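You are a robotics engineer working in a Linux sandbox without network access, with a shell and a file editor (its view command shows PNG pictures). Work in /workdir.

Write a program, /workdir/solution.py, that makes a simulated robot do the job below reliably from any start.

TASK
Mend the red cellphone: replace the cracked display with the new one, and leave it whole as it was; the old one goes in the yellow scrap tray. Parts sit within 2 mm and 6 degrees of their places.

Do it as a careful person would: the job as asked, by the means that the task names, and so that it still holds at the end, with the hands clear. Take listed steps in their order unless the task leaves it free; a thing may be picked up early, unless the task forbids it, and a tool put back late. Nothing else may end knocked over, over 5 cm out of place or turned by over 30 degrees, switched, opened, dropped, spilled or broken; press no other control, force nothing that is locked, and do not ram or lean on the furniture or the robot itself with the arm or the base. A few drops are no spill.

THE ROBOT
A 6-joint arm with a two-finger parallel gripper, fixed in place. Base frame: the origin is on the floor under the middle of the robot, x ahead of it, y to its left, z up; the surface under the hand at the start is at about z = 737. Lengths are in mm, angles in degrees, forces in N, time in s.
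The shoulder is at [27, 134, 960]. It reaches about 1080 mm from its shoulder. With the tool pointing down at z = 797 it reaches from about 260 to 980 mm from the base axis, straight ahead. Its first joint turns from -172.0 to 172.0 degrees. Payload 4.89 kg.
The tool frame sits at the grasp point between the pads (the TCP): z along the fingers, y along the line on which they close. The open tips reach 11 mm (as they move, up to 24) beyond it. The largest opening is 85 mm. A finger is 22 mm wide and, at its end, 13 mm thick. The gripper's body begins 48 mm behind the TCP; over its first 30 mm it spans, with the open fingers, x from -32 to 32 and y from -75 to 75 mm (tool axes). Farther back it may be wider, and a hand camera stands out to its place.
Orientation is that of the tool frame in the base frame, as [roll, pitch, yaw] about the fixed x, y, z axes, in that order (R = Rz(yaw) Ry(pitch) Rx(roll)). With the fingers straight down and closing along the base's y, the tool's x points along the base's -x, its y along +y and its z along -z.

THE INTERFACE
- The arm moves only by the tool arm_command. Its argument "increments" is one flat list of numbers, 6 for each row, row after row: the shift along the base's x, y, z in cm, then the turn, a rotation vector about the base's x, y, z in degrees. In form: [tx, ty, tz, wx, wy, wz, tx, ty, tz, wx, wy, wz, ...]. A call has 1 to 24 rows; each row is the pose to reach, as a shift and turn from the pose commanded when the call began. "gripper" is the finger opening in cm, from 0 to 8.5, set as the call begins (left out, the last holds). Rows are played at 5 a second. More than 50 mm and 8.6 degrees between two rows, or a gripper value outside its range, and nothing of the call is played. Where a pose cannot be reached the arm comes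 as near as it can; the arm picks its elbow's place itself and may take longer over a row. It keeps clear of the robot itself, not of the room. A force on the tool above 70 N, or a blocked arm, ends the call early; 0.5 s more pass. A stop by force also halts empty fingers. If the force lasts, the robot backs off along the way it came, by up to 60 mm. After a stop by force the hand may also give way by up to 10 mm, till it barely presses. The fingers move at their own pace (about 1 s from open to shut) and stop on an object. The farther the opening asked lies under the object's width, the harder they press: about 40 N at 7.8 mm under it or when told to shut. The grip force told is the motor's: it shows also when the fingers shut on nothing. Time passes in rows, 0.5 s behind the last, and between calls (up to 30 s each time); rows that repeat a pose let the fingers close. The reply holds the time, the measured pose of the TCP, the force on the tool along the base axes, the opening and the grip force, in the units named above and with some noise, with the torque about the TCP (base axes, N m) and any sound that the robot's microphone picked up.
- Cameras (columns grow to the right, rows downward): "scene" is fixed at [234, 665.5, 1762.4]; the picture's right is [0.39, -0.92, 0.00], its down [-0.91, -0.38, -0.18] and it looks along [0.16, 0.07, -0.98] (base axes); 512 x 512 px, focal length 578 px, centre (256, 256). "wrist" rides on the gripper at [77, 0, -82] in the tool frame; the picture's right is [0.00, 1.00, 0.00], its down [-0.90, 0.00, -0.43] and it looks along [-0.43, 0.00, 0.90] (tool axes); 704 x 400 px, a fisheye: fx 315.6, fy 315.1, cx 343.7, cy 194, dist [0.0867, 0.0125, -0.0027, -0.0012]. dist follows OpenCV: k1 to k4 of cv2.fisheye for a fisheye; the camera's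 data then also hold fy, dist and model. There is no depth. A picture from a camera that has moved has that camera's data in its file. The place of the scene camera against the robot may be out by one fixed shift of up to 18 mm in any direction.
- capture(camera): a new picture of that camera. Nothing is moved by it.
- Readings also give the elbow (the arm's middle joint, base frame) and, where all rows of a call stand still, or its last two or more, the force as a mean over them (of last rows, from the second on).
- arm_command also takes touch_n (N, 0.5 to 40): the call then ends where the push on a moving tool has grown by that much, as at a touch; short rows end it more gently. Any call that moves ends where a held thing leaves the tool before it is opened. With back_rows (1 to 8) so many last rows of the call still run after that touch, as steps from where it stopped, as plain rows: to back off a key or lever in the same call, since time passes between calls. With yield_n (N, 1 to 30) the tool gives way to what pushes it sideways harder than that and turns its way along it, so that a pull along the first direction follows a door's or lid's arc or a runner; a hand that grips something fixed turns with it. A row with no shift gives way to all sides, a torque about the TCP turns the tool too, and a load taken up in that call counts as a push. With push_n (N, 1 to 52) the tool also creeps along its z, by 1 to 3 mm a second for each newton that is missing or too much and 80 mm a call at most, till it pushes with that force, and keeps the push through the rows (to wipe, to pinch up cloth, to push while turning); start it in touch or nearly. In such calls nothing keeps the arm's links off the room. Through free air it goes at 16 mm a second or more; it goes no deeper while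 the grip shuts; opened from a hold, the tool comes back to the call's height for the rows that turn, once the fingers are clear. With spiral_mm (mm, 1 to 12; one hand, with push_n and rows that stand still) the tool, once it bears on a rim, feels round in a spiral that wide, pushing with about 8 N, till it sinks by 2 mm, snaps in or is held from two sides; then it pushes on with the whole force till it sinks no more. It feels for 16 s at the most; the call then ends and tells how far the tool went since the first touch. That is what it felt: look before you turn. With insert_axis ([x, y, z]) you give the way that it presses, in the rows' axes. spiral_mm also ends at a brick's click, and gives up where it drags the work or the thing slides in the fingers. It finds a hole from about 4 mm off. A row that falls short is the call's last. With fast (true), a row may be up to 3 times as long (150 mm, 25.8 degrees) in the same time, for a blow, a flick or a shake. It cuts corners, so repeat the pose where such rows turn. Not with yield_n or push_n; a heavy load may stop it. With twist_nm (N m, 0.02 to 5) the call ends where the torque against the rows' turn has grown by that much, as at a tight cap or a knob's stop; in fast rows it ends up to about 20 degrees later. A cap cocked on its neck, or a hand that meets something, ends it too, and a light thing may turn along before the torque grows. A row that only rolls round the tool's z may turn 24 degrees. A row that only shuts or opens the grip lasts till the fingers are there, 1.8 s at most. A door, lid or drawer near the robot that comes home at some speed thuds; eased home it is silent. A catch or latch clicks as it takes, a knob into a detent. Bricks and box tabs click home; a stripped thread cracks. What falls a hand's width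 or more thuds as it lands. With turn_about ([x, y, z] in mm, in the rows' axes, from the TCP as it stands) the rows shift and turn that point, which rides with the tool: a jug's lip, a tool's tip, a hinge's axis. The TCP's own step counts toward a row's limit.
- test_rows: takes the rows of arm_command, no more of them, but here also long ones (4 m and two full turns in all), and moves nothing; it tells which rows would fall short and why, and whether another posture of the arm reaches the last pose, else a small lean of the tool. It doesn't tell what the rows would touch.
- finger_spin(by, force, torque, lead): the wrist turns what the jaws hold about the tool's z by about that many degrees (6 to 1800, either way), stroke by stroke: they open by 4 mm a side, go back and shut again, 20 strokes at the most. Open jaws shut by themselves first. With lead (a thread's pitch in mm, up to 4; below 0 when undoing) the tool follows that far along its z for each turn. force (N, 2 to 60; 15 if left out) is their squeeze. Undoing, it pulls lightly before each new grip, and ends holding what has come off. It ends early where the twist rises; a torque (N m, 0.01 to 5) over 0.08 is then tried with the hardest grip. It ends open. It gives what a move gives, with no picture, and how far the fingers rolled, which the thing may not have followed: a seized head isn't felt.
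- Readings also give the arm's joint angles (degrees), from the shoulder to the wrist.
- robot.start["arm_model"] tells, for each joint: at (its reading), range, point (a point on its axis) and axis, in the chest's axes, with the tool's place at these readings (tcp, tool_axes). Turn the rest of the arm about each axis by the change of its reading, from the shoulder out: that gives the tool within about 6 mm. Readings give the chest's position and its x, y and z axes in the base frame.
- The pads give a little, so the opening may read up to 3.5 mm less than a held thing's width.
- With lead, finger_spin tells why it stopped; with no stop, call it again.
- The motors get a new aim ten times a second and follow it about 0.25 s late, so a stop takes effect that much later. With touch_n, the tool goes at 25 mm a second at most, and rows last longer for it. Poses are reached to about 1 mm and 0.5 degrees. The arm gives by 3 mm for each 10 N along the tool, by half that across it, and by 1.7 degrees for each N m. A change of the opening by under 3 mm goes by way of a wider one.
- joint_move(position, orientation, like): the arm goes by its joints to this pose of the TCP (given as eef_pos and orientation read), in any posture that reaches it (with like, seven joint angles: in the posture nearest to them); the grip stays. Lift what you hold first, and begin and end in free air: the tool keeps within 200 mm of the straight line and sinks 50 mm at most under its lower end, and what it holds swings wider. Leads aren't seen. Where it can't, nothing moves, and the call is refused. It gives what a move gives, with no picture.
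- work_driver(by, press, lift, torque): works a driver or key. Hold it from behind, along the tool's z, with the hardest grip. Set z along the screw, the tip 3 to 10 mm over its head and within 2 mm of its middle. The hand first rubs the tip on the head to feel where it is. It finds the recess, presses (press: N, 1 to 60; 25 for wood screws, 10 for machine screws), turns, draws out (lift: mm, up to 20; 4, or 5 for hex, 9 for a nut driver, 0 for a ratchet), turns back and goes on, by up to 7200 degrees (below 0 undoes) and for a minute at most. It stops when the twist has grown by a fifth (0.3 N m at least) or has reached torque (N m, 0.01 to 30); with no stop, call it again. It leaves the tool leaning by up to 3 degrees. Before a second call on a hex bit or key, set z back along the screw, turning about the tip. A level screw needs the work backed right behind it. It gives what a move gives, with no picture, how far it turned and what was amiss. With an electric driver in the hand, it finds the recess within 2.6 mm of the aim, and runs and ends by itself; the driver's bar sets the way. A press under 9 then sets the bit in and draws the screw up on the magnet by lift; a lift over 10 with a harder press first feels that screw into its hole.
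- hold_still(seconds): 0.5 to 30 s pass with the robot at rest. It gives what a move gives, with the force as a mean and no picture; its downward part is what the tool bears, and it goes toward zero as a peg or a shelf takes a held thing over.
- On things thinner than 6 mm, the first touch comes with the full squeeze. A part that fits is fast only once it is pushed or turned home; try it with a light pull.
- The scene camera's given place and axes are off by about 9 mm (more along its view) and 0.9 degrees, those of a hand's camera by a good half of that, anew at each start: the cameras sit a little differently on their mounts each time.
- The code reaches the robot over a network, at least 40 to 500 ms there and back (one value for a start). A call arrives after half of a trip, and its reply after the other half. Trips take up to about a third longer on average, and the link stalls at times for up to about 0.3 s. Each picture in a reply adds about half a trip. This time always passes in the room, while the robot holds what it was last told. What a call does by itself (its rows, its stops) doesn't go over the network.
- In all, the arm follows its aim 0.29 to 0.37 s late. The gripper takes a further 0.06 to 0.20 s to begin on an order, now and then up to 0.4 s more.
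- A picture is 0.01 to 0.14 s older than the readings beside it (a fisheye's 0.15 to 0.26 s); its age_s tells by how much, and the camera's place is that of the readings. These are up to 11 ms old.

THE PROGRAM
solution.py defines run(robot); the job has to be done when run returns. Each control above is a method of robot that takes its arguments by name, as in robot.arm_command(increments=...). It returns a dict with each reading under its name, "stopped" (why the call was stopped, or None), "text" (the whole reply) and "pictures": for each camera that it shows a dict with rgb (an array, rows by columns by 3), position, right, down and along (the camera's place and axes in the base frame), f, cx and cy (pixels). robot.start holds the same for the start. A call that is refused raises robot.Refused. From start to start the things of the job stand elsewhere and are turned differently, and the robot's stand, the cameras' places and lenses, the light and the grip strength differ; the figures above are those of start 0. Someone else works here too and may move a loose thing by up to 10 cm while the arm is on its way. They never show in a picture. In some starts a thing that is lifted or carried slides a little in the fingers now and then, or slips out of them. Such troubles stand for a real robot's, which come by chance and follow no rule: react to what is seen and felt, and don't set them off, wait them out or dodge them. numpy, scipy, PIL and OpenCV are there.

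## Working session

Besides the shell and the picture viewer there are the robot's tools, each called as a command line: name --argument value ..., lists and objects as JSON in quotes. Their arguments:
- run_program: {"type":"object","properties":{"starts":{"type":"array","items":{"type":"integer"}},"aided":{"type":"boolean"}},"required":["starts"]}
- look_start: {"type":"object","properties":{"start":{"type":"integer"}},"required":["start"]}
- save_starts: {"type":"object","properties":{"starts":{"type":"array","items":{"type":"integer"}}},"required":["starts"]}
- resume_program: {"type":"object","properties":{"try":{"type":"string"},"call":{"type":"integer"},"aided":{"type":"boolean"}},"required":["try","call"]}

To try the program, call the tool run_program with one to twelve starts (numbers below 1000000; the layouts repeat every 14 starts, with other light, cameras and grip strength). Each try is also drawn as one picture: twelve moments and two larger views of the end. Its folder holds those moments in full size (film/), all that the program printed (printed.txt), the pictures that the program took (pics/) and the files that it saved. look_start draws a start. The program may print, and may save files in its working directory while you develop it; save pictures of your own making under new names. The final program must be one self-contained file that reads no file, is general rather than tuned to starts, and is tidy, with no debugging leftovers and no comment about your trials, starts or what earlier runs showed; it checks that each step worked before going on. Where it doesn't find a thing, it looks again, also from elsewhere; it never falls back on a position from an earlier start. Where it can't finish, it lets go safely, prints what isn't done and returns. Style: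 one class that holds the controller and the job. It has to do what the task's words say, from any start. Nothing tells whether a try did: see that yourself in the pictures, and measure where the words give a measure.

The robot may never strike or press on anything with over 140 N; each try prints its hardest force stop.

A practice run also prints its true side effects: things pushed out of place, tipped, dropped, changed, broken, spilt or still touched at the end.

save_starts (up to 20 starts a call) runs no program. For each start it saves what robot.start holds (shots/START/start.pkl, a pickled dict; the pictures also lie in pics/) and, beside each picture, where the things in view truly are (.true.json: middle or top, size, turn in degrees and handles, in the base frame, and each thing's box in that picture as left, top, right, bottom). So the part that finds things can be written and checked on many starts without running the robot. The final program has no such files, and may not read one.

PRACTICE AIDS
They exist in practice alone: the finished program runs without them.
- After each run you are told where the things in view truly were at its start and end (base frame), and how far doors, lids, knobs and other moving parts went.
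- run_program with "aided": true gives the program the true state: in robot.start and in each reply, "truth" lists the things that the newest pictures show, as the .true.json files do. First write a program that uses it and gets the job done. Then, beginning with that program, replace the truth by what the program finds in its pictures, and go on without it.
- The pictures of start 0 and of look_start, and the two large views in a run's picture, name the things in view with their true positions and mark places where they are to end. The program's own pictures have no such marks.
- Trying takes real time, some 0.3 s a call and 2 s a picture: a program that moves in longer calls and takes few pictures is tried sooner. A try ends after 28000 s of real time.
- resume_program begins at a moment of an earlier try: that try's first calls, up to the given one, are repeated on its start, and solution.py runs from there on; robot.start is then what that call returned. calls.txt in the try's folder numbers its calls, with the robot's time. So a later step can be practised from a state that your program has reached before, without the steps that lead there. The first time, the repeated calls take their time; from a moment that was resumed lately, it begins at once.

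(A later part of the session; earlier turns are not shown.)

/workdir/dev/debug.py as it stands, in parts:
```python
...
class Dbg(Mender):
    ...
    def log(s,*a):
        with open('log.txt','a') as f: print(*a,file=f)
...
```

```bash
cd /workdir; grep -v '     fit' runs/015_start0/log.txt | sed 's/stopped in row/STOP/; s/: the force on the tool changed by as much.*//' | grep -v PIC.[0-9] | cut -c1-170 | sed -n 1,175p
```

```text
STEP find the phone 0.0 cpu 0
   cmd t 3.5 n 13 p [361.9, 661.4, 1049.5] o [179.9, 0.1, -118.8] aim [ 363.57  658.1  1047.  ] F [-0.2, -0.3, -0.5] op 85.1 0.1   
   cmd t 8.7 n 18 p [331.5, 699.5, 835.7] o [-179.8, 0.4, 0.0] aim [331.15 698.48 836.77] F [0.32, -0.23, -0.23] op 85.1 0.0   
   cmd t 12.9 n 15 p [349.1, 724.6, 824.6] o [-179.8, 0.1, -89.5] aim [348.75 723.98 824.12] F [0.27, 0.28, 0.01] op 85.1 0.1   
   cmd t 16.9 n 15 p [373.8, 776.6, 838.5] o [-179.9, -0.2, -180.0] aim [373.6  776.63 839.32] F [0.02, -0.31, 0.04] op 85.1 0.0   
   cmd t 19.2 n 6 p [374.4, 622.1, 836.3] o [-179.9, -0.2, -180.0] aim [373.72 623.03 838.85] F [0.16, -0.95, 0.01] op 85.1 0.0   
   cmd t 21.1 n 4 p [373.3, 700.8, 813.3] o [179.9, 0.0, -179.4] aim [373.27 698.34 813.43] F [0.37, 0.9, 0.0] op 85.1 0.1   
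   cmd t 22.6 n 2 p [350.7, 701.5, 788.5] o [179.8, 0.1, -180.0] aim [350.02 700.01 788.02] F [-0.3, 0.5, -0.3] op 57.4 0.0   
   cmd t 23.7 n 2 p [350.0, 701.3, 785.2] o [-179.7, 0.2, -180.0] aim [350.02 700.01 785.66] F [-0.4, -0.1, -0.9] op 57.4 0.2 T  
   cmd t 24.8 n 2 p [350.0, 700.2, 786.0] o [179.8, 0.0, -180.0] aim [350.02 699.56 785.82] F [0.4, 1.1, -0.2] op 57.4 0.1   
   cmd t 26.7 n 6 p [350.9, 700.9, 770.4] o [179.9, 0.1, -180.0] aim [350.02 700.01 769.66] F [1.1, 0.8, 3.2] op 57.5 0.5 T  
   cmd t 28.1 n 18 p [350.3, 700.4, 770.5] o [179.9, 0.0, -180.0] aim [350.3 700.4 770.5] F [0.6, 0.9, 0.4] op 57.1 0.1 T STOP 4
 PHONE [350.02 700.01 758.88   0.     0.     0.06] vision z 752.02
STEP find the new display, the tray and room to work 28.1 cpu 3
   cmd t 29.4 n 3 p [350.1, 699.9, 794.8] o [179.8, 0.1, -180.0] aim [350.3  700.4  794.98] F [-0.3, 0.0, -0.3] op 57.1 0.0   
   cmd t 31.7 n 8 p [254.0, 697.4, 978.8] o [-179.7, -0.1, -180.0] aim [255.02 699.91 976.88] F [-0.38, -0.53, 0.54] op 85.3 0.1   
   cmd t 33.9 n 7 p [431.1, 698.6, 977.4] o [-179.7, -0.2, -180.0] aim [430.02 700.1  976.88] F [0.51, 0.0, 0.41] op 85.3 0.0   
   cmd t 38.3 n 15 p [410.7, 586.7, 853.0] o [179.6, 0.1, -84.8] aim [411.55 587.24 853.39] F [-0.27, -0.17, -0.05] op 85.3 0.0   
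   cmd t 40.0 n 4 p [484.9, 594.8, 849.7] o [-179.9, 0.2, -84.8] aim [484.05 596.01 850.01] F [0.64, 0.16, -0.07] op 85.3 0.0   
 LOC scrap tray [452.2  571.79 734.77   0.11  -0.26  95.39] q1.00
   cmd t 45.6 n 13 p [291.1, 876.0, 795.7] o [-179.9, -0.4, -161.8] aim [292.08 873.27 795.36] F [-0.5, 0.36, 0.34] op 85.3 0.1   
   cmd t 48.3 n 4 p [307.2, 803.1, 801.6] o [179.9, 0.2, -166.3] aim [307.86 803.32 800.01] F [-0.02, -0.68, 0.04] op 85.3 0.0   
 LOC new display [278.39 831.89 740.6   -1.09  -9.56  13.68] q0.99
STEP take the front shell off 48.3 cpu 7
   cmd t 50.1 n 5 p [370.0, 731.5, 851.4] o [179.9, -0.3, 179.9] aim [371.98 735.04 850.28] F [0.39, -0.51, 0.16] op 85.3 0.1   
   cmd t 51.8 n 4 p [371.4, 662.9, 852.0] o [-179.8, 0.4, 180.0] aim [371.79 664.77 849.95] F [0.17, -0.48, -0.42] op 85.3 0.0   
 LOC front shell [349.74 699.83 758.74  -0.07   0.22   0.04] q1.00
 PICK front shell
   cmd t 53.2 n 3 p [349.8, 700.0, 796.1] o [179.9, -0.2, -180.0] aim [350.02 700.01 794.88] F [1.1, 0.9, -0.4] op 55.2 0.0   
   cmd t 54.5 n 3 p [349.1, 699.6, 791.1] o [179.9, -0.2, -180.0] aim [350.02 700.01 790.24] F [-1.4, -0.5, 0.2] op 55.2 0.2 T  
   cmd t 55.6 n 2 p [349.5, 699.6, 790.3] o [-179.9, 0.3, -179.7] aim [350.34 700.16 789.94] F [1.2, 0.1, -1.0] op 55.2 0.0   
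   cmd t 57.1 n 4 p [349.7, 699.1, 781.4] o [-179.9, 0.3, -179.7] aim [350.02 700.01 781.14] F [-1.1, -0.2, -1.0] op 55.2 0.1 T  
   cmd t 58.2 n 2 p [349.8, 699.0, 781.5] o [179.8, -0.4, 179.8] aim [350.13 700.33 781.05] F [0.2, 0.7, 0.0] op 55.2 0.1   
   cmd t 59.3 n 2 p [349.4, 700.1, 781.7] o [-179.9, 0.3, 179.8] aim [350.13 700.48 780.98] F [0.4, 0.6, 0.6] op 55.2 0.1   
   cmd t 60.4 n 2 p [349.6, 700.0, 781.7] o [179.8, -0.4, -179.7] aim [350.27 700.15 780.89] F [-0.7, -0.1, -0.2] op 55.2 0.1   
   cmd t 61.5 n 2 p [350.4, 700.2, 780.8] o [-179.9, 0.3, -179.6] aim [350.25 700.06 780.86] F [0.1, -0.3, -0.2] op 55.2 0.0   
   cmd t 63.2 n 3 p [350.4, 700.0, 780.9] o [-179.8, 0.3, 179.9] aim [350.25 700.06 780.86] F [-0.14, -0.56, 0.18] op 48.2 23.5   
   cmd t 64.9 n 5 p [350.1, 698.7, 795.1] o [-179.8, 0.3, 179.9] aim [350.25 700.06 794.86] F [0.3, 0.5, -0.3] op 48.2 23.4 T  pop
 PICKED False
 SPOT front shell [308.14 585.97 736.88   0.     0.     0.06]
   cmd t 67.3 n 8 p [309.4, 586.8, 794.8] o [-179.8, -0.1, -179.6] aim [308.64 585.97 794.88] F [-0.1, 0.0, 0.1] op 48.2 23.8   
   cmd t 68.6 n 3 p [308.4, 587.3, 789.5] o [179.8, 0.0, 180.0] aim [308.64 585.97 788.9 ] F [-0.4, 0.6, -0.1] op 48.2 23.6 T  
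  INHAND front shell True [-0.06  0.2   0.01 -0.05  0.2   0.15] [ 0.56  0.2  22.01]
   cmd t 70.0 n 2 p [308.7, 586.1, 788.6] o [179.8, 0.0, 180.0] aim [308.62 585.75 788.89] F [-0.3, -0.6, -0.5] op 48.2 23.0   
   cmd t 72.0 n 7 p [309.8, 586.7, 766.1] o [180.0, 0.5, 179.7] aim [308.62 585.75 765.89] F [-0.5, 0.7, -0.2] op 48.2 23.3 T  
   cmd t 74.9 n 18 p [308.2, 585.0, 758.9] o [-180.0, 0.4, 179.6] aim [308.2 585.  758.9] F [-0.4, -0.1, 0.2] op 48.2 23.3 T STOP 12
   cmd t 76.4 n 3 p [309.2, 585.3, 758.8] o [-180.0, 0.4, 179.6] aim [308.2 585.  758.9] F [0.12, 0.06, 0.16] op 54.2 0.1   
   cmd t 77.9 n 4 p [308.2, 585.9, 772.6] o [-180.0, 0.4, 179.6] aim [308.2 585.  772.9] F [-0.5, 0.6, -0.2] op 54.2 0.1   
   cmd t 79.2 n 3 p [309.5, 586.1, 795.2] o [-180.0, 0.4, 179.6] aim [308.2  585.   795.28] F [0.2, 0.5, -0.3] op 54.2 0.0   
   cmd t 80.7 n 4 p [331.4, 621.3, 825.0] o [-179.8, 0.0, 179.6] aim [329.95 620.1  828.29] F [-0.18, 0.64, 0.33] op 85.5 0.0   
   cmd t 82.4 n 4 p [331.3, 549.2, 828.8] o [179.9, 0.0, -179.9] aim [330.63 550.13 827.72] F [0.13, -0.4, 0.14] op 85.5 0.0   
 LOC front shell [308.73 585.19 736.31   0.09  -0.08  -0.28] q1.00
STEP take the bezel off 82.4 cpu 8
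   cmd t 84.6 n 7 p [397.0, 735.5, 819.5] o [179.9, 0.0, -179.9] aim [396.98 735.07 818.58] F [0.23, 0.8, 0.4] op 85.5 0.1   
   cmd t 86.2 n 4 p [398.1, 665.6, 818.2] o [179.9, 0.0, 179.6] aim [396.86 665.08 818.71] F [-0.07, -0.42, -0.2] op 85.5 0.0   
 LOC bezel [375.04 700.01 758.57  -0.51  -0.08  -0.16] q0.98
 PICK bezel
   cmd t 87.7 n 3 p [375.5, 701.1, 793.4] o [-179.9, -0.1, 180.0] aim [375.02 700.04 794.88] F [-0.1, 0.6, -0.7] op 43.5 0.0   
   cmd t 89.0 n 3 p [375.6, 701.1, 789.3] o [-179.9, -0.1, 180.0] aim [375.02 700.04 789.56] F [0.5, -0.5, -0.2] op 43.5 0.1 T  
   cmd t 90.1 n 2 p [376.2, 700.5, 789.3] o [-179.9, -0.1, 180.0] aim [374.81 699.67 789.65] F [0.0, -0.5, 0.0] op 43.5 0.0   
   cmd t 91.2 n 2 p [374.9, 700.0, 790.2] o [179.9, 0.4, -179.5] aim [374.53 699.75 789.69] F [0.0, 0.3, 0.3] op 43.5 0.0   
   cmd t 94.8 n 16 p [375.2, 699.9, 780.9] o [179.8, 0.4, -179.5] aim [375.2 699.9 780.9] F [0.5, 0.0, 0.1] op 43.5 1.1 T STOP 16
   cmd t 96.5 n 3 p [375.4, 700.1, 782.0] o [179.7, 0.4, -179.6] aim [375.2 699.9 780.9] F [-0.14, -0.33, 1.94] op 38.5 23.4   pop
   cmd t 98.2 n 5 p [375.7, 700.0, 794.4] o [179.8, 0.4, -179.6] aim [375.2 699.9 794.9] F [-0.2, -0.1, -1.1] op 38.5 22.6 T  
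 PICKED True
 SPOT bezel [375.9  802.04 736.88   0.     0.     0.06]
   cmd t 100.4 n 7 p [375.9, 801.4, 795.1] o [179.9, -0.3, 179.9] aim [376.45 802.04 794.88] F [-0.6, 0.7, -0.8] op 38.5 22.8   
   cmd t 101.7 n 3 p [376.5, 801.7, 791.7] o [-179.8, 0.4, 179.9] aim [376.45 802.04 790.  ] F [0.2, -0.5, -0.6] op 38.5 23.5 T  
  INHAND bezel False [0. 0. 0. 0. 0. 0.] [ 0.55  0.   23.11]
   cmd t 102.9 n 2 p [376.6, 801.7, 791.7] o [179.9, -0.3, -179.6] aim [376.45 802.04 790.  ] F [-0.2, 0.9, -0.6] op 38.5 23.1   
   cmd t 105.0 n 7 p [376.6, 802.6, 767.6] o [179.7, 0.2, 179.9] aim [376.45 802.04 767.  ] F [-0.3, 0.4, -0.2] op 38.5 23.3 T  
   cmd t 107.9 n 18 p [377.7, 802.0, 759.9] o [179.7, 0.1, 179.9] aim [377.7 802.  759.9] F [0.3, 0.8, 0.7] op 38.5 22.9 T STOP 12
   cmd t 109.4 n 3 p [377.6, 802.1, 759.9] o [-179.8, 0.3, 179.9] aim [377.7 802.  759.9] F [-0.12, -0.02, -0.06] op 43.8 0.0   
   cmd t 110.9 n 4 p [375.7, 801.1, 773.6] o [-179.8, 0.4, 179.9] aim [377.7 802.  773.9] F [0.5, -0.2, -0.1] op 43.8 0.1   
   cmd t 112.2 n 3 p [376.5, 802.2, 795.8] o [-179.8, 0.4, 179.9] aim [377.7  802.   795.33] F [-0.5, 0.1, -0.2] op 43.8 0.0   
   cmd t 113.7 n 4 p [397.4, 836.7, 797.1] o [-180.0, -0.3, 179.9] aim [399.26 837.08 796.49] F [0.38, -0.11, 0.42] op 84.9 0.0   
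   cmd t 115.3 n 4 p [396.8, 769.0, 795.3] o [179.9, 0.1, 179.9] aim [399.4  767.3  796.44] F [0.07, -0.62, -0.26] op 84.9 0.0   
 LOC bezel [377.85 802.1  735.9   -0.19   0.02  -0.08] q0.99
STEP put the cracked display in the scrap tray 115.3 cpu 8
   cmd t 119.2 n 15 p [413.7, 591.0, 848.2] o [180.0, 0.1, -84.7] aim [415.29 590.41 847.77] F [-0.28, -0.39, 0.2] op 84.9 0.1   
   cmd t 120.8 n 4 p [482.2, 598.1, 848.7] o [180.0, 0.0, -84.7] aim [485.   596.94 847.98] F [0.74, 0.18, 0.2] op 84.9 0.1   
 LOC scrap tray [452.23 571.79 734.95  -0.01  -0.09  95.39] q1.00
   cmd t 124.7 n 15 p [397.2, 736.9, 817.2] o [-180.0, -0.3, -179.7] aim [396.98 735.07 817.58] F [-0.22, 0.04, -0.12] op 84.9 0.0   
   cmd t 126.3 n 4 p [396.8, 667.7, 817.2] o [179.8, 0.1, 179.8] aim [397.05 665.21 817.54] F [-0.12, -0.85, -0.21] op 84.9 0.1   
 LOC cracked display [374.83 700.14 758.74   0.08   0.16  -0.02] q0.99
 PICK cracked display
   cmd t 128.4 n 3 p [374.3, 702.9, 793.5] o [-179.9, 0.0, -179.7] aim [375.02 700.04 794.88] F [-0.4, 0.5, 0.1] op 39.8 0.0   
   cmd t 129.7 n 3 p [374.3, 701.2, 788.8] o [-179.9, 0.0, 179.8] aim [375.02 700.04 789.02] F [0.9, 0.6, -0.5] op 39.8 0.1 T  
   cmd t 130.8 n 2 p [374.4, 700.1, 788.7] o [-179.9, 0.0, -179.7] aim [375.27 699.64 789.09] F [0.2, 0.2, -1.0] op 39.8 0.0   
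   cmd t 133.9 n 14 p [374.5, 700.2, 781.6] o [-179.9, 0.0, -179.7] aim [374.5 700.2 781.6] F [0.9, -0.6, 0.5] op 39.8 0.1 T STOP 12
   cmd t 135.6 n 3 p [374.4, 700.1, 782.0] o [180.0, 0.1, -179.7] aim [374.5 700.2 781.6] F [-0.35, -0.25, 2.03] op 34.4 23.0   
   cmd t 137.3 n 5 p [375.3, 700.8, 795.2] o [-179.9, 0.0, -179.7] aim [374.5 700.2 795.6] F [0.0, 0.1, -0.4] op 34.4 22.4 T  
 PICKED True
   cmd t 140.0 n 10 p [473.5, 572.9, 807.5] o [-180.0, 0.2, -174.9] aim [472.14 573.67 807.15] F [-1.0, 0.4, 0.2] op 34.4 22.4   
   cmd t 141.4 n 3 p [453.4, 571.1, 796.5] o [179.5, 0.0, -174.4] aim [452.23 571.79 794.97] F [-0.3, 0.0, 0.4] op 34.4 22.9   
   cmd t 142.5 n 2 p [452.0, 571.7, 794.7] o [-180.0, 0.2, -174.4] aim [451.82 572.04 794.43] F [-0.8, 0.0, -0.2] op 34.4 22.6   
   cmd t 144.8 n 8 p [451.7, 571.4, 767.9] o [-180.0, 0.1, -174.9] aim [452.23 571.79 769.13] F [0.7, 0.1, 0.0] op 34.4 23.3 T  
   cmd t 146.9 n 18 p [453.1, 571.0, 764.2] o [-180.0, 0.1, -174.9] aim [453.1 571.  764.2] F [-0.1, -0.8, 0.5] op 34.4 23.1 T STOP 8
   cmd t 148.4 n 3 p [452.3, 570.7, 764.0] o [-179.9, -0.2, -174.9] aim [453.1 571.  764.2] F [-0.12, 0.14, -0.15] op 39.9 0.1   
   cmd t 149.9 n 4 p [450.9, 571.3, 778.0] o [-179.9, -0.2, -174.9] aim [453.1 571.  778.2] F [-0.1, -0.6, 0.0] op 39.9 0.1   
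   cmd t 151.0 n 2 p [452.6, 570.1, 795.6] o [-179.9, -0.2, -174.9] aim [453.1  571.   795.11] F [-0.1, 0.3, 0.3] op 39.9 0.1   
   cmd t 154.7 n 15 p [414.9, 590.9, 847.4] o [-179.9, 0.0, -84.7] aim [415.32 590.41 847.95] F [-0.18, 0.02, 0.33] op 85.1 0.0   
   cmd t 156.3 n 4 p [481.2, 597.3, 846.3] o [-179.9, 0.0, -84.8] aim [484.98 597.01 847.91] F [0.39, 0.3, -0.1] op 85.1 0.1   
 LOC scrap tray [452.15 571.71 735.01   0.12   0.26  95.37] q1.00
   cmd t 160.2 n 15 p [471.5, 609.0, 799.4] o [-179.9, 0.0, -174.4] aim [472.51 607.87 799.78] F [0.01, 0.13, -0.01] op 85.1 0.1   
   cmd t 161.8 n 4 p [474.9, 539.0, 801.1] o [179.7, 0.1, -174.9] aim [478.09 538.16 799.15] F [-0.12, -1.07, 0.09] op 85.1 0.0   
 LOC cracked display [453.15 570.9  739.86  -0.44  -0.49   5.09] q1.00
STEP fit the new display 161.8 cpu 9
   cmd t 165.0 n 12 p [288.9, 872.2, 800.6] o [-179.8, -0.2, -166.3] aim [291.34 871.15 799.3 ] F [-0.36, 0.33, 0.53] op 85.1 0.1   
   cmd t 166.7 n 4 p [307.5, 807.2, 801.1] o [179.6, 0.2, -166.3] aim [308.07 803.21 799.88] F [0.2, -0.54, -0.07] op 85.1 0.1   
 LOC new display [278.24 831.72 740.64  -1.68  -9.58  13.71] q0.98
 PICK new display
   cmd t 167.7 n 1 p [307.0, 806.2, 804.7] o [179.6, 0.2, -166.3] aim [308.07 803.21 804.59] F [0.5, 0.5, 0.1] op 85.1 0.0   
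   cmd t 169.0 n 3 p [271.4, 832.9, 803.6] o [-176.9, 9.3, -165.9] aim [273.16 831.99 804.59] F [-0.2, 0.2, 0.3] op 42.9 0.0   
   cmd t 170.1 n 2 p [272.6, 832.2, 804.6] o [-177.0, 9.3, -166.0] aim [273.78 831.67 804.93] F [-0.5, 0.2, 0.5] op 42.9 0.1   
   cmd t 172.8 n 10 p [271.8, 832.1, 770.3] o [-177.4, 9.2, -166.0] aim [273.16 831.99 770.35] F [0.1, 0.3, -0.3] op 42.9 0.1 T  
   cmd t 173.9 n 2 p [272.6, 832.8, 770.3] o [-176.9, 9.3, -165.9] aim [273.64 831.95 770.36] F [0.6, -0.8, 0.0] op 42.9 0.0   
   cmd t 175.0 n 2 p [272.0, 832.3, 769.9] o [-177.4, 9.2, -166.0] aim [273.53 831.69 770.37] F [0.8, -0.1, -0.4] op 42.9 0.1   
   cmd t 176.1 n 2 p [272.4, 831.6, 770.3] o [-177.1, 9.3, -166.4] aim [273.7  831.78 770.51] F [0.4, 0.5, -0.4] op 42.9 0.0   
   cmd t 179.0 n 11 p [275.1, 832.1, 761.9] o [-177.1, 9.3, -166.4] aim [275.13 831.68 762.13] F [0.2, 0.7, 0.2] op 42.9 0.1 T  
   cmd t 180.7 n 3 p [274.7, 832.4, 762.8] o [-177.4, 9.4, -166.4] aim [275.13 831.68 762.13] F [-0.62, 1.56, 2.23] op 34.5 22.3   
   cmd t 182.4 n 5 p [275.4, 830.6, 776.2] o [-177.3, 9.3, -166.4] aim [275.13 831.68 776.13] F [-0.1, 0.0, -0.7] op 34.5 22.7 T  
 PICKED True
 SPOT new display [275.87 831.93 736.88   0.     0.     0.06]
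   cmd t 183.7 n 3 p [275.4, 831.1, 804.9] o [-177.4, 9.3, -166.4] aim [275.13 831.68 804.56] F [0.3, -0.1, 0.1] op 34.5 22.6   
   cmd t 185.4 n 5 p [275.9, 831.8, 795.4] o [-179.4, -0.1, -179.8] aim [276.26 831.93 794.88] F [-0.1, -1.1, 0.5] op 34.5 22.9   
   cmd t 186.7 n 3 p [275.7, 831.5, 789.8] o [179.9, 0.2, -179.8] aim [276.26 831.93 789.32] F [0.0, 0.3, 0.5] op 34.5 23.2 T  
  INHAND new display True [ 0.17  0.17  0.1   0.06 -0.43 -0.08] [ 0.22  0.17 22.34]
   cmd t 188.1 n 2 p [276.0, 831.5, 789.9] o [179.6, -0.5, -179.8] aim [276.25 831.78 789.22] F [-0.4, -0.1, -0.7] op 34.5 23.2   
   cmd t 190.2 n 7 p [275.8, 831.4, 766.1] o [-179.9, -0.3, -179.8] aim [276.25 831.78 766.22] F [0.1, 0.0, 0.8] op 34.5 23.0 T  
   cmd t 191.4 n 18 p [275.8, 831.3, 766.1] o [-179.9, -0.3, -179.8] aim [275.8 831.3 766.1] F [-0.7, 0.0, 1.3] op 34.5 22.8 T STOP 4
 SPOT new display [245.97 743.9  736.88   0.     0.     0.06]
   cmd t 192.8 n 3 p [276.3, 830.5, 796.1] o [-179.9, -0.3, -179.8] aim [275.8  831.3  795.31] F [0.5, -0.3, 0.0] op 34.5 23.1   
   cmd t 194.9 n 7 p [247.5, 743.4, 796.2] o [-179.7, -0.4, 179.8] aim [246.35 743.75 795.31] F [0.0, 0.7, -0.1] op 34.5 23.0   
   cmd t 196.2 n 3 p [246.6, 743.0, 790.3] o [-179.7, -0.4, -179.7] aim [246.35 743.75 789.22] F [-0.4, -0.5, 0.3] op 34.5 22.3 T  
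  INHAND new display True [ 0.19  0.01 -0.23  0.06 -0.14 -0.08] [ 0.03  0.18 22.57]
   cmd t 197.5 n 2 p [246.3, 743.8, 790.2] o [179.8, -0.6, -179.7] aim [246.22 743.76 789.45] F [0.3, -0.3, 0.6] op 34.5 22.3   
   cmd t 199.6 n 7 p [244.9, 743.2, 767.1] o [179.8, -0.6, -179.7] aim [246.22 743.76 766.45] F [-0.1, -0.1, 0.1] op 34.5 22.9 T  
   cmd t 202.4 n 18 p [245.9, 743.6, 760.2] o [179.8, -0.6, -179.7] aim [245.9 743.6 760.2] F [0.7, 0.6, -0.2] op 34.5 23.3 T STOP 11
   cmd t 204.1 n 3 p [245.9, 743.7, 760.2] o [-179.7, -0.4, -179.7] aim [245.9 743.6 760.2] F [0.06, -0.08, -0.04] op 39.9 0.1   
   cmd t 205.6 n 4 p [245.6, 744.5, 774.0] o [-179.7, -0.4, -179.7] aim [245.9 743.6 774.2] F [-0.4, -0.3, 0.1] op 39.9 0.1   
   cmd t 206.9 n 3 p [245.8, 744.4, 795.8] o [-179.7, -0.4, -179.7] aim [245.9  743.6  795.38] F [-0.1, 0.3, -0.5] op 39.9 0.1   
   cmd t 208.4 n 4 p [266.8, 779.9, 797.5] o [179.9, -0.5, -180.0] aim [267.55 778.91 796.33] F [-0.01, 0.08, 0.3] op 85.0 0.1   
   cmd t 210.0 n 4 p [264.1, 709.1, 797.5] o [-180.0, 0.5, -179.5] aim [267.85 709.4  795.92] F [-0.03, -0.55, -0.18] op 85.0 0.1   
 LOC new display [245.76 743.86 736.07  -0.3   -0.64   0.39] q1.00
 PICK new display
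   cmd t 212.1 n 3 p [245.6, 744.8, 795.3] o [179.9, -0.2, -179.5] aim [245.76 743.86 794.88] F [0.1, 0.1, 0.5] op 42.4 0.1   
   cmd t 214.4 n 8 p [245.4, 743.5, 767.8] o [179.9, -0.2, -179.5] aim [245.76 743.86 767.02] F [0.5, -0.1, 0.3] op 42.4 0.0 T  
   cmd t 217.5 n 14 p [246.2, 744.1, 759.1] o [179.9, -0.2, -179.6] aim [246.2 744.1 759.1] F [0.7, -0.4, 0.3] op 42.4 0.1 T STOP 12
   cmd t 219.2 n 3 p [246.2, 744.1, 760.1] o [-180.0, -0.1, -179.6] aim [246.2 744.1 759.1] F [-0.09, -0.42, 2.13] op 34.8 22.5   
   cmd t 220.9 n 5 p [246.1, 744.6, 772.8] o [-180.0, -0.2, -179.6] aim [246.2 744.1 773.1] F [0.4, -0.2, 0.2] op 34.8 22.7 T  
 PICKED True
 INSERT new display
   cmd t 222.2 n 3 p [245.5, 744.3, 795.1] o [-180.0, -0.2, -179.6] aim [246.2  744.1  795.08] F [-0.4, -0.1, 0.6] op 34.8 23.0   
   cmd t 224.7 n 9 p [373.2, 700.7, 796.1] o [180.0, -0.1, 179.9] aim [375.42 700.04 796.1 ] F [0.5, -0.8, -1.2] op 34.8 22.8   
  INHAND new display True [-0.52  0.2  -0.13 -0.01 -0.11 -0.02] [ 0.93  0.2  23.35]
   cmd t 226.2 n 3 p [376.5, 700.0, 791.3] o [179.8, 0.3, 179.9] aim [376.72 699.81 790.03] F [-0.4, 1.0, 0.5] op 34.8 23.4   
   cmd t 227.3 n 2 p [375.7, 699.9, 791.2] o [-180.0, -0.1, 179.9] aim [376.02 699.98 789.59] F [0.1, -0.8, 0.1] op 34.8 23.4   
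   cmd t 228.4 n 2 p [375.6, 699.8, 790.5] o [-179.6, 0.0, -179.6] aim [376.05 700.07 789.47] F [-0.5, 0.0, 0.0] op 34.8 23.0   
   cmd t 229.5 n 2 p [376.6, 699.9, 787.6] o [179.9, -0.2, 179.8] aim [376.1  700.14 787.17] F [0.1, 0.1, 0.4] op 34.8 23.3   
   cmd t 230.6 n 2 p [376.3, 699.7, 787.5] o [179.7, 0.3, -179.6] aim [375.77 700.12 787.38] F [0.5, -0.3, -0.3] op 34.8 22.7   
   cmd t 233.0 n 12 p [375.7, 699.6, 782.4] o [179.7, 0.2, -179.7] aim [375.7 699.6 782.4] F [-1.7, 0.6, 0.2] op 34.8 23.1 T STOP 9
   cmd t 234.7 n 3 p [375.7, 699.6, 782.4] o [179.7, 0.2, -179.7] aim [375.7 699.6 782.4] F [-0.23, 0.15, 0.09] op 39.7 0.1   
   cmd t 236.2 n 4 p [376.3, 700.3, 796.2] o [179.7, 0.2, -179.7] aim [375.7 699.6 796.4] F [0.7, -0.1, -1.1] op 39.7 0.1   
 INSERTED True False
   cmd t 237.7 n 4 p [395.4, 735.4, 817.3] o [-179.5, 0.0, -179.7] aim [396.68 735.02 817.75] F [-0.12, 0.5, 0.07] op 84.5 0.1   
   cmd t 239.3 n 4 p [395.5, 666.2, 818.6] o [179.8, -0.2, -179.6] aim [397.26 665.21 817.78] F [0.08, -0.9, -0.31] op 84.5 0.1   
 LOC new display [375.43 699.68 757.82  -0.38  -0.92   0.17] q0.98
STEP fit the bezel 239.3 cpu 10
   cmd t 241.6 n 7 p [397.8, 838.4, 796.5] o [-179.9, 0.2, 179.9] aim [399.91 837.07 795.6 ] F [0.26, 0.45, 0.68] op 84.5 0.0   
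   cmd t 243.2 n 4 p [399.1, 769.1, 797.0] o [-180.0, 0.2, 179.9] aim [399.77 767.28 795.87] F [0.05, -0.34, -0.07] op 84.5 0.0   
 LOC bezel [377.48 802.38 736.36  -0.42   0.22  -0.15] q0.96
 PICK bezel
   cmd t 244.6 n 3 p [377.4, 803.3, 794.7] o [179.6, 0.0, 179.9] aim [377.48 802.38 794.88] F [0.4, 0.2, -0.8] op 46.4 0.1   
   cmd t 246.9 n 8 p [377.1, 803.3, 767.6] o [-179.9, -0.2, 179.5] aim [377.48 802.38 767.56] F [0.2, 0.1, -0.2] op 46.4 0.1 T  
```

View /workdir/runs/015_start0/film.png

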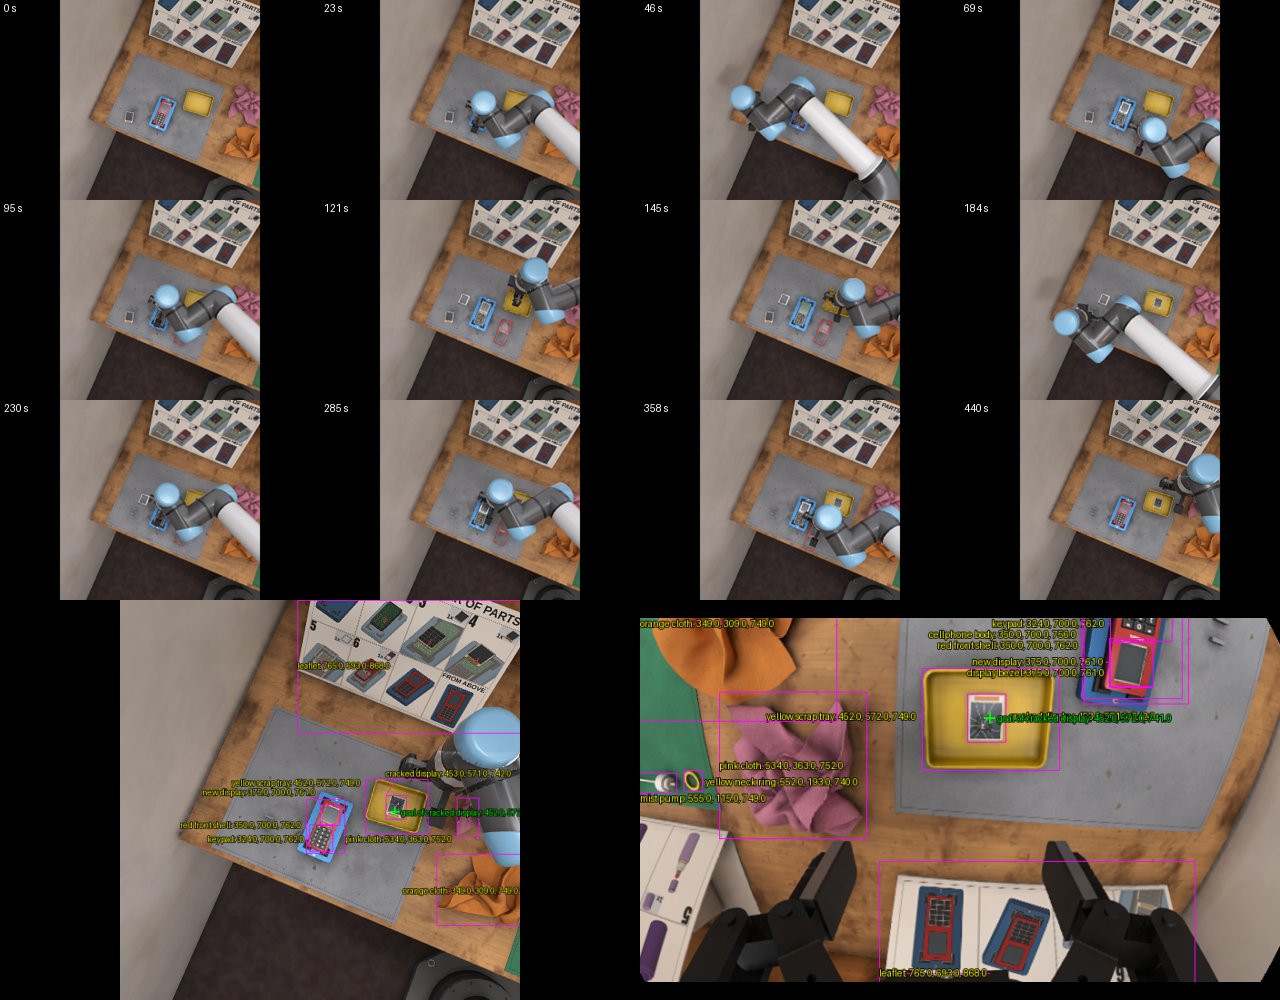

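```bash
cd /workdir; cat > dev/lg.sh <<'EOF'
#!/bin/bash
# compact log
grep -v '     fit' $1/log.txt | sed 's/stopped in row/STOP/; s/: the force on the tool changed by as much.*//; s/aim \[[^]]*\]//; s/   cmd t//' | cut -c1-${2:-150}
EOF
chmod +x dev/lg.sh; dev/lg.sh runs/015_start0 | grep -v PIC.[0-9] | sed -n '176,400p' | awk '/n [0-9]+ p/ && !/STOP|snap|pop| n 4 p| n 3 p| n 5 p/ {next} {print}'; dev/lg.sh runs/015_start0 200 | grep PIC.[0-9] | tail -22
```

```text
 252.8 n 15 p [377.4, 802.5, 758.8] o [179.9, 0.2, 180.0]  F [-0.6, -1.0, -0.4] op 46.4 0.1 T STOP 15
 254.6 n 3 p [378.0, 802.2, 759.7] o [180.0, 0.2, 179.6]  F [0.02, -0.36, 2.05] op 38.5 23.5   
 256.3 n 5 p [378.0, 802.1, 772.6] o [-180.0, 0.2, 179.7]  F [0.6, -0.3, -0.4] op 38.5 22.7 T  
 PICKED True
 INSERT bezel
 257.6 n 3 p [378.0, 803.6, 793.6] o [-180.0, 0.2, 179.7]  F [-0.9, 0.3, -0.4] op 38.5 23.5   
  INHAND bezel True [ 0.93  0.21 -0.59 -0.01 -0.77 -0.05] [-0.33  0.21 23.41]
 261.1 n 3 p [375.0, 700.0, 789.5] o [179.8, -0.1, -179.9]  F [-0.3, -0.7, 0.3] op 38.5 23.2   
 265.4 n 12 p [374.0, 700.7, 784.3] o [-179.7, 0.1, -179.9]  F [1.5, -0.6, 0.2] op 38.5 23.6 T STOP 7
 266.9 n 4 p [374.3, 700.0, 784.3] o [-179.8, 0.1, -179.9]  F [-0.63, 1.25, 2.11] op 38.5 23.3   
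 268.4 n 4 p [374.3, 700.0, 784.3] o [-179.8, 0.1, -179.9]  F [-0.77, 1.51, 2.5] op 38.5 23.5   
 269.9 n 4 p [374.3, 700.1, 784.3] o [-179.7, 0.1, -179.9]  F [-0.4, 0.78, 2.84] op 38.5 23.2   
 271.4 n 4 p [374.6, 700.2, 784.3] o [-179.6, 0.1, 180.0]  F [-2.03, -0.65, 3.14] op 38.5 22.9   
 272.9 n 4 p [375.1, 700.1, 784.1] o [-179.8, 0.1, -179.9]  F [0.04, 0.27, 0.56] op 38.5 23.2   
 274.4 n 4 p [375.0, 700.3, 783.2] o [-179.8, 0.1, -179.9]  F [0.03, 0.18, -0.05] op 38.5 22.7   
 275.9 n 4 p [375.1, 700.3, 783.2] o [-179.8, 0.1, -179.9]  F [-0.03, -0.09, -0.11] op 38.5 22.8   
 277.4 n 4 p [374.5, 699.4, 782.5] o [-179.8, 0.1, -179.9]  F [0.27, 0.92, 0.68] op 38.5 23.5   
 278.9 n 4 p [374.2, 700.0, 781.8] o [-179.8, 0.1, -179.9]  F [0.53, -0.51, 1.12] op 38.5 23.7   
 280.4 n 3 p [374.2, 700.0, 781.8] o [-179.8, 0.1, -179.9]  F [-0.12, 0.02, 0.07] op 43.6 0.0   
 281.9 n 4 p [374.7, 701.3, 795.1] o [-179.8, 0.1, -179.9]  F [-0.4, -0.4, 0.7] op 43.6 0.0   
 INSERTED True False
 283.4 n 4 p [395.9, 733.0, 819.2] o [179.7, -0.1, 179.7]  F [0.09, 0.28, 0.36] op 85.2 0.1   
 285.0 n 4 p [397.2, 665.5, 818.6] o [-179.8, 0.1, -179.8]  F [0.0, -0.54, 0.12] op 85.2 0.0   
 LOC bezel [374.13 700.02 758.61   0.67  -0.17   0.2 ] q0.83
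 PRESS bezel
 287.1 n 3 p [374.4, 699.3, 793.7] o [179.8, 0.3, -179.8]  F [0.0, 0.8, 0.1] op 30.5 0.0   
 295.3 n 11 p [375.5, 699.0, 786.5] o [180.0, -0.1, -179.8]  F [0.3, -0.6, 1.0] op 30.5 0.3 T STOP 11
 296.8 n 4 p [374.6, 700.0, 795.3] o [179.8, 0.3, 179.7]  F [0.5, -0.7, -0.4] op 30.5 0.0   
 PRESSED True
 298.3 n 4 p [395.1, 735.5, 816.6] o [-179.6, 0.0, -179.8]  F [-0.14, 0.15, 0.68] op 85.0 0.1   
 299.9 n 4 p [396.6, 666.6, 816.3] o [179.9, -0.2, -179.8]  F [-0.02, -0.51, -0.22] op 85.0 0.0   
 LOC bezel [375.14 700.11 758.44   0.93  -0.94   0.15] q0.89
STEP fit the front shell 299.9 cpu 11
 301.8 n 5 p [331.4, 619.3, 825.2] o [-179.9, 0.2, 179.8]  F [-0.48, -0.65, 0.08] op 85.0 0.1   
 303.4 n 4 p [331.5, 547.1, 826.3] o [-179.9, 0.2, 179.8]  F [0.1, -0.85, 0.29] op 85.0 0.0   
 LOC front shell [308.89 584.97 736.04  -0.25   0.02  -0.25] q1.00
 PICK front shell
 304.8 n 3 p [308.1, 582.9, 793.2] o [179.7, 0.0, 179.8]  F [0.4, -0.1, 1.0] op 55.4 0.1   
 310.6 n 18 p [308.2, 585.6, 762.5] o [-179.9, 0.1, 179.8]  F [-0.2, -0.6, 0.0] op 55.4 0.0 T STOP 9
 312.1 n 4 p [309.5, 585.1, 771.2] o [-179.9, 0.1, 179.8]  F [-0.2, -0.6, -0.3] op 55.4 0.0   
 313.4 n 3 p [308.4, 585.3, 795.2] o [-179.9, 0.1, 179.8]  F [-0.2, 0.6, -0.1] op 55.4 0.1   
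 319.4 n 18 p [290.8, 585.1, 762.6] o [-179.9, 0.1, 179.8]  F [0.1, -0.3, 0.9] op 55.4 0.0 T STOP 10
 320.9 n 4 p [289.1, 585.2, 771.3] o [-179.9, 0.1, 179.3]  F [-0.5, 0.9, 0.6] op 55.4 0.0   
 322.2 n 3 p [290.2, 584.5, 794.2] o [-179.9, 0.1, 179.3]  F [0.8, 0.1, 0.1] op 55.4 0.0   
 329.6 n 18 p [327.0, 584.9, 762.5] o [180.0, 0.1, 179.8]  F [-0.3, 0.2, 1.3] op 55.4 0.5 T STOP 12
 331.1 n 4 p [327.5, 584.9, 771.2] o [-179.9, 0.1, 179.8]  F [0.7, 0.2, 0.0] op 55.4 0.1   
 332.4 n 3 p [326.3, 585.1, 795.5] o [180.0, 0.1, 179.8]  F [0.5, 0.1, 0.1] op 55.4 0.0   
 333.7 n 3 p [272.2, 586.4, 795.8] o [-179.9, 0.1, 179.8]  F [-0.2, 0.2, -0.2] op 55.4 0.0   
 338.7 n 18 p [270.7, 584.9, 762.3] o [179.6, -0.1, 179.8]  F [0.2, 0.0, 0.7] op 55.4 0.1 T STOP 10
 340.2 n 4 p [272.5, 584.9, 770.6] o [-179.9, 0.1, 179.8]  F [0.4, 0.9, 1.1] op 55.4 0.0   
 341.5 n 3 p [272.2, 584.9, 794.9] o [-179.9, 0.1, 179.8]  F [-0.8, -0.5, 0.7] op 55.4 0.0   
 342.8 n 3 p [347.4, 582.4, 795.7] o [-179.9, 0.0, 179.8]  F [0.7, -0.2, 0.4] op 55.4 0.0   
 351.1 n 18 p [346.5, 584.6, 757.0] o [179.9, -0.1, 179.9]  F [-0.1, 0.0, 0.9] op 55.4 0.5 T STOP 16
 352.8 n 3 p [346.3, 584.4, 759.0] o [180.0, 0.0, 179.8]  F [0.12, -2.13, 4.3] op 42.4 0.8   
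 354.9 n 3 p [346.3, 584.4, 759.0] o [180.0, -0.1, 179.8]  F [0.12, -0.02, 0.16] op 55.6 0.1   
 356.4 n 4 p [346.7, 585.2, 796.8] o [180.0, 0.0, 179.8]  F [-0.1, 0.2, -0.7] op 55.6 0.1   
 357.9 n 4 p [332.2, 617.6, 828.6] o [180.0, -0.1, 179.8]  F [-0.2, 0.27, -0.03] op 85.4 0.0   
 361.1 n 4 p [291.1, 584.0, 827.4] o [180.0, -0.1, -178.6]  F [-0.09, -0.09, -0.01] op 85.4 0.0   
 LOC front shell [268.34 621.43 735.75   0.9   -0.11   1.74] q1.00
 PICK front shell
 362.6 n 3 p [249.9, 618.2, 794.2] o [180.0, -0.1, -178.1]  F [0.2, -0.1, 0.8] op 55.0 0.0   
 371.4 n 18 p [249.7, 621.0, 757.0] o [-180.0, -0.1, -178.6]  F [-0.4, 0.6, 0.0] op 55.0 0.2 T STOP 18
 373.1 n 3 p [249.7, 620.9, 758.3] o [-180.0, 0.0, -178.6]  F [-0.85, 1.03, 3.22] op 48.0 22.3   
 374.8 n 5 p [249.7, 622.2, 771.1] o [-179.8, 0.1, -178.6]  F [-0.1, -0.5, -0.6] op 48.0 22.8 T  
 PICKED True
 INSERT front shell
 376.1 n 3 p [248.8, 620.6, 794.1] o [-179.8, 0.1, -178.6]  F [0.4, -0.4, -0.4] op 48.0 22.9   
  INHAND front shell True [-0.55  0.22 -4.16  0.04  6.19 -0.01] [-18.1    0.22  25.58]
 INSERTED False False
 SPOT front shell [304.14 591.96 736.88   0.     0.     0.06]
 384.4 n 4 p [282.5, 592.7, 789.9] o [179.6, 6.5, 180.0]  F [0.1, -0.1, -1.2] op 48.0 23.0 T  
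  INHAND front shell True [ 0.29 -0.01 -0.22  0.06 -0.24 -0.04] [-18.36   0.22  25.83]
 390.6 n 18 p [285.0, 591.8, 760.5] o [179.9, 6.1, 180.0]  F [-0.2, 0.1, 0.1] op 48.0 22.8 T STOP 11
 392.1 n 3 p [285.1, 591.8, 760.6] o [179.9, 6.1, 180.0]  F [-0.16, -0.15, 0.02] op 53.1 0.0   
 393.6 n 4 p [283.8, 592.5, 774.6] o [179.9, 6.1, 180.0]  F [-0.4, 0.4, 0.4] op 53.1 0.1   
 394.9 n 3 p [283.8, 591.3, 800.4] o [179.9, 6.1, 180.0]  F [0.6, 0.5, -0.3] op 53.1 0.1   
 396.4 n 4 p [326.5, 626.8, 827.3] o [180.0, -0.4, -179.9]  F [0.03, -0.01, 0.29] op 85.3 0.1   
 398.0 n 4 p [326.9, 557.2, 826.7] o [-179.9, 0.2, -179.9]  F [0.25, -0.88, -0.09] op 85.3 0.1   
 LOC front shell [306.01 591.79 736.55  -0.23   0.26   0.15] q1.00
 PICK front shell
 399.5 n 3 p [288.6, 594.4, 793.8] o [180.0, 0.0, -179.9]  F [-0.4, 0.7, -0.1] op 55.0 0.0   
 407.1 n 18 p [286.3, 591.7, 756.9] o [180.0, 0.0, -179.9]  F [0.9, -0.3, 0.5] op 55.0 0.3 T STOP 18
 408.8 n 3 p [286.4, 591.3, 758.4] o [180.0, 0.0, -179.9]  F [-0.28, -0.5, 2.66] op 47.8 22.7   
 410.5 n 5 p [286.7, 591.5, 771.0] o [180.0, 0.0, -179.9]  F [-0.1, 0.6, -0.9] op 47.8 23.6 T  
 PICKED True
 INSERT front shell
 411.8 n 3 p [286.5, 590.9, 795.0] o [180.0, 0.0, -179.9]  F [-0.2, -0.2, 0.1] op 47.8 22.9   
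  INHAND front shell True [-0.25  0.21  0.08 -0.02  0.29  0.02] [-19.36   0.21  21.44]
 416.7 n 3 p [330.8, 699.2, 788.0] o [180.0, 0.0, -179.9]  F [-0.2, -0.1, -0.6] op 47.8 22.9   
 420.3 n 12 p [330.1, 700.0, 780.2] o [180.0, 0.1, -179.9]  F [-1.9, 0.2, -0.9] op 47.8 22.9 T STOP 9
 422.0 n 3 p [330.7, 701.3, 781.2] o [180.0, 0.1, -179.9]  F [-0.35, 0.15, -0.32] op 53.0 0.1   
 423.5 n 4 p [330.7, 699.3, 796.0] o [180.0, 0.1, -179.9]  F [0.0, 1.1, 0.3] op 53.0 0.1   
 INSERTED True True
 425.0 n 4 p [370.8, 735.3, 851.1] o [180.0, 0.0, -180.0]  F [0.17, 0.33, 0.36] op 85.1 0.0   
 426.6 n 4 p [374.4, 666.3, 851.6] o [180.0, 0.1, -180.0]  F [-0.03, -0.57, -0.35] op 85.1 0.1   
 LOC front shell [350.16 700.15 758.56  -0.29  -0.11   0.  ] q1.00
STEP see that the cracked display is still in the tray 426.6 cpu 14
 432.1 n 4 p [485.6, 594.8, 850.1] o [-180.0, -0.1, -84.7]  F [0.5, -0.3, 0.09] op 85.1 0.0   
 LOC scrap tray [452.2  571.75 734.87   0.31  -0.09  95.43] q1.00
 437.5 n 4 p [479.9, 535.3, 801.3] o [-179.7, 0.1, -174.8]  F [-0.04, -0.72, 0.0] op 85.1 0.0   
 LOC cracked display [453.61 570.93 739.38  -0.09  -0.68   4.99] q1.00
STEP move the hand clear 437.5 cpu 14
  PIC 41 [('new d', [375.0, 700.0, 761.0], -90.0, 0), ('displ', [378.0, 802.0, 739.0], -90.0, 0), ('red f', [309.0, 585.0, 740.0], -90.0, 0), ('crack', [453.0, 571.0, 742.0], -85.0, 0)]
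  PIC 42 [('new d', [375.0, 700.0, 761.0], -90.0, 0), ('displ', [378.0, 802.0, 739.0], -90.0, 0), ('red f', [309.0, 585.0, 740.0], -90.0, 0), ('crack', [453.0, 571.0, 742.0], -85.0, 0)]
  PIC 43 [('new d', [375.0, 700.0, 761.0], -90.0, 0), ('displ', [376.0, 698.0, 774.0], -90.0, 0), ('red f', [309.0, 585.0, 740.0], -90.0, 0), ('crack', [453.0, 571.0, 742.0], -85.0, 0)]
  PIC 44 [('new d', [375.0, 700.0, 761.0], -90.0, 0), ('displ', [374.0, 700.0, 761.0], -90.0, 0), ('red f', [309.0, 585.0, 740.0], -90.0, 0), ('crack', [453.0, 571.0, 742.0], -85.0, 0)]
  PIC 45 [('new d', [375.0, 700.0, 761.0], -90.0, 0), ('displ', [374.0, 700.0, 761.0], -90.0, 0), ('red f', [309.0, 585.0, 740.0], -90.0, 0), ('crack', [453.0, 571.0, 742.0], -85.0, 0)]
  PIC 46 [('new d', [375.0, 700.0, 761.0], -90.0, 0), ('displ', [375.0, 700.0, 761.0], -90.0, 0), ('red f', [309.0, 585.0, 740.0], -90.0, 0), ('crack', [453.0, 571.0, 742.0], -85.0, 0)]
  PIC 47 [('new d', [375.0, 700.0, 761.0], -90.0, 0), ('displ', [375.0, 700.0, 761.0], -90.0, 0), ('red f', [309.0, 585.0, 740.0], -90.0, 0), ('crack', [453.0, 571.0, 742.0], -85.0, 0)]
  PIC 48 [('new d', [375.0, 700.0, 761.0], -90.0, 0), ('displ', [375.0, 700.0, 761.0], -90.0, 0), ('red f', [309.0, 585.0, 740.0], -90.0, 0), ('crack', [453.0, 571.0, 742.0], -85.0, 0)]
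  PIC 49 [('new d', [375.0, 700.0, 761.0], -90.0, 0), ('displ', [375.0, 700.0, 761.0], -90.0, 0), ('red f', [309.0, 585.0, 740.0], -90.0, 0), ('crack', [453.0, 571.0, 742.0], -85.0, 0)]
  PIC 50 [('new d', [375.0, 700.0, 761.0], -90.0, 0), ('displ', [375.0, 700.0, 761.0], -90.0, 0), ('red f', [268.0, 621.0, 740.0], -88.0, 0), ('crack', [453.0, 571.0, 742.0], -85.0, 0)]
  PIC 51 [('new d', [375.0, 700.0, 761.0], -90.0, 0), ('displ', [375.0, 700.0, 761.0], -90.0, 0), ('red f', [268.0, 621.0, 740.0], -88.0, 0), ('crack', [453.0, 571.0, 742.0], -85.0, 0)]
  PIC 52 [('new d', [375.0, 700.0, 761.0], -90.0, 0), ('displ', [375.0, 700.0, 761.0], -90.0, 0), ('red f', [349.0, 701.0, 772.0], -90.0, 6), ('crack', [453.0, 571.0, 742.0], -85.0, 0)]
  PIC 53 [('new d', [375.0, 700.0, 761.0], -90.0, 0), ('displ', [375.0, 700.0, 761.0], -90.0, 0), ('red f', [304.0, 593.0, 770.0], -90.0, 1), ('crack', [453.0, 571.0, 742.0], -85.0, 0)]
  PIC 54 [('new d', [375.0, 700.0, 761.0], -90.0, 0), ('displ', [375.0, 700.0, 761.0], -90.0, 0), ('red f', [306.0, 592.0, 740.0], -90.0, 0), ('crack', [453.0, 571.0, 742.0], -85.0, 0)]
  PIC 55 [('new d', [375.0, 700.0, 761.0], -90.0, 0), ('displ', [375.0, 700.0, 761.0], -90.0, 0), ('red f', [306.0, 592.0, 740.0], -90.0, 0), ('crack', [453.0, 571.0, 742.0], -85.0, 0)]
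  PIC 56 [('new d', [375.0, 700.0, 761.0], -90.0, 0), ('displ', [375.0, 700.0, 761.0], -90.0, 0), ('red f', [349.0, 698.0, 776.0], -90.0, 0), ('crack', [453.0, 571.0, 742.0], -85.0, 0)]
  PIC 57 [('new d', [375.0, 700.0, 761.0], -90.0, 0), ('displ', [375.0, 700.0, 761.0], -90.0, 0), ('red f', [350.0, 700.0, 762.0], -90.0, 0), ('crack', [453.0, 571.0, 742.0], -85.0, 0)]
  PIC 58 [('new d', [375.0, 700.0, 761.0], -90.0, 0), ('displ', [375.0, 700.0, 761.0], -90.0, 0), ('red f', [350.0, 700.0, 762.0], -90.0, 0), ('crack', [453.0, 571.0, 742.0], -85.0, 0)]
  PIC 59 [('new d', [375.0, 700.0, 761.0], -90.0, 0), ('displ', [375.0, 700.0, 761.0], -90.0, 0), ('red f', [350.0, 700.0, 762.0], -90.0, 0), ('crack', [453.0, 571.0, 742.0], -85.0, 0)]
  PIC 60 [('new d', [375.0, 700.0, 761.0], -90.0, 0), ('red f', [350.0, 700.0, 762.0], -90.0, 0), ('crack', [453.0, 571.0, 742.0], -85.0, 0)]
  PIC 61 [('new d', [375.0, 700.0, 761.0], -90.0, 0), ('displ', [375.0, 700.0, 761.0], -90.0, 0), ('red f', [350.0, 700.0, 762.0], -90.0, 0), ('crack', [453.0, 571.0, 742.0], -85.0, 0)]
  PIC 62 [('new d', [375.0, 700.0, 761.0], -90.0, 0), ('displ', [375.0, 700.0, 761.0], -90.0, 0), ('red f', [350.0, 700.0, 762.0], -90.0, 0), ('crack', [453.0, 571.0, 742.0], -85.0, 0)]
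```

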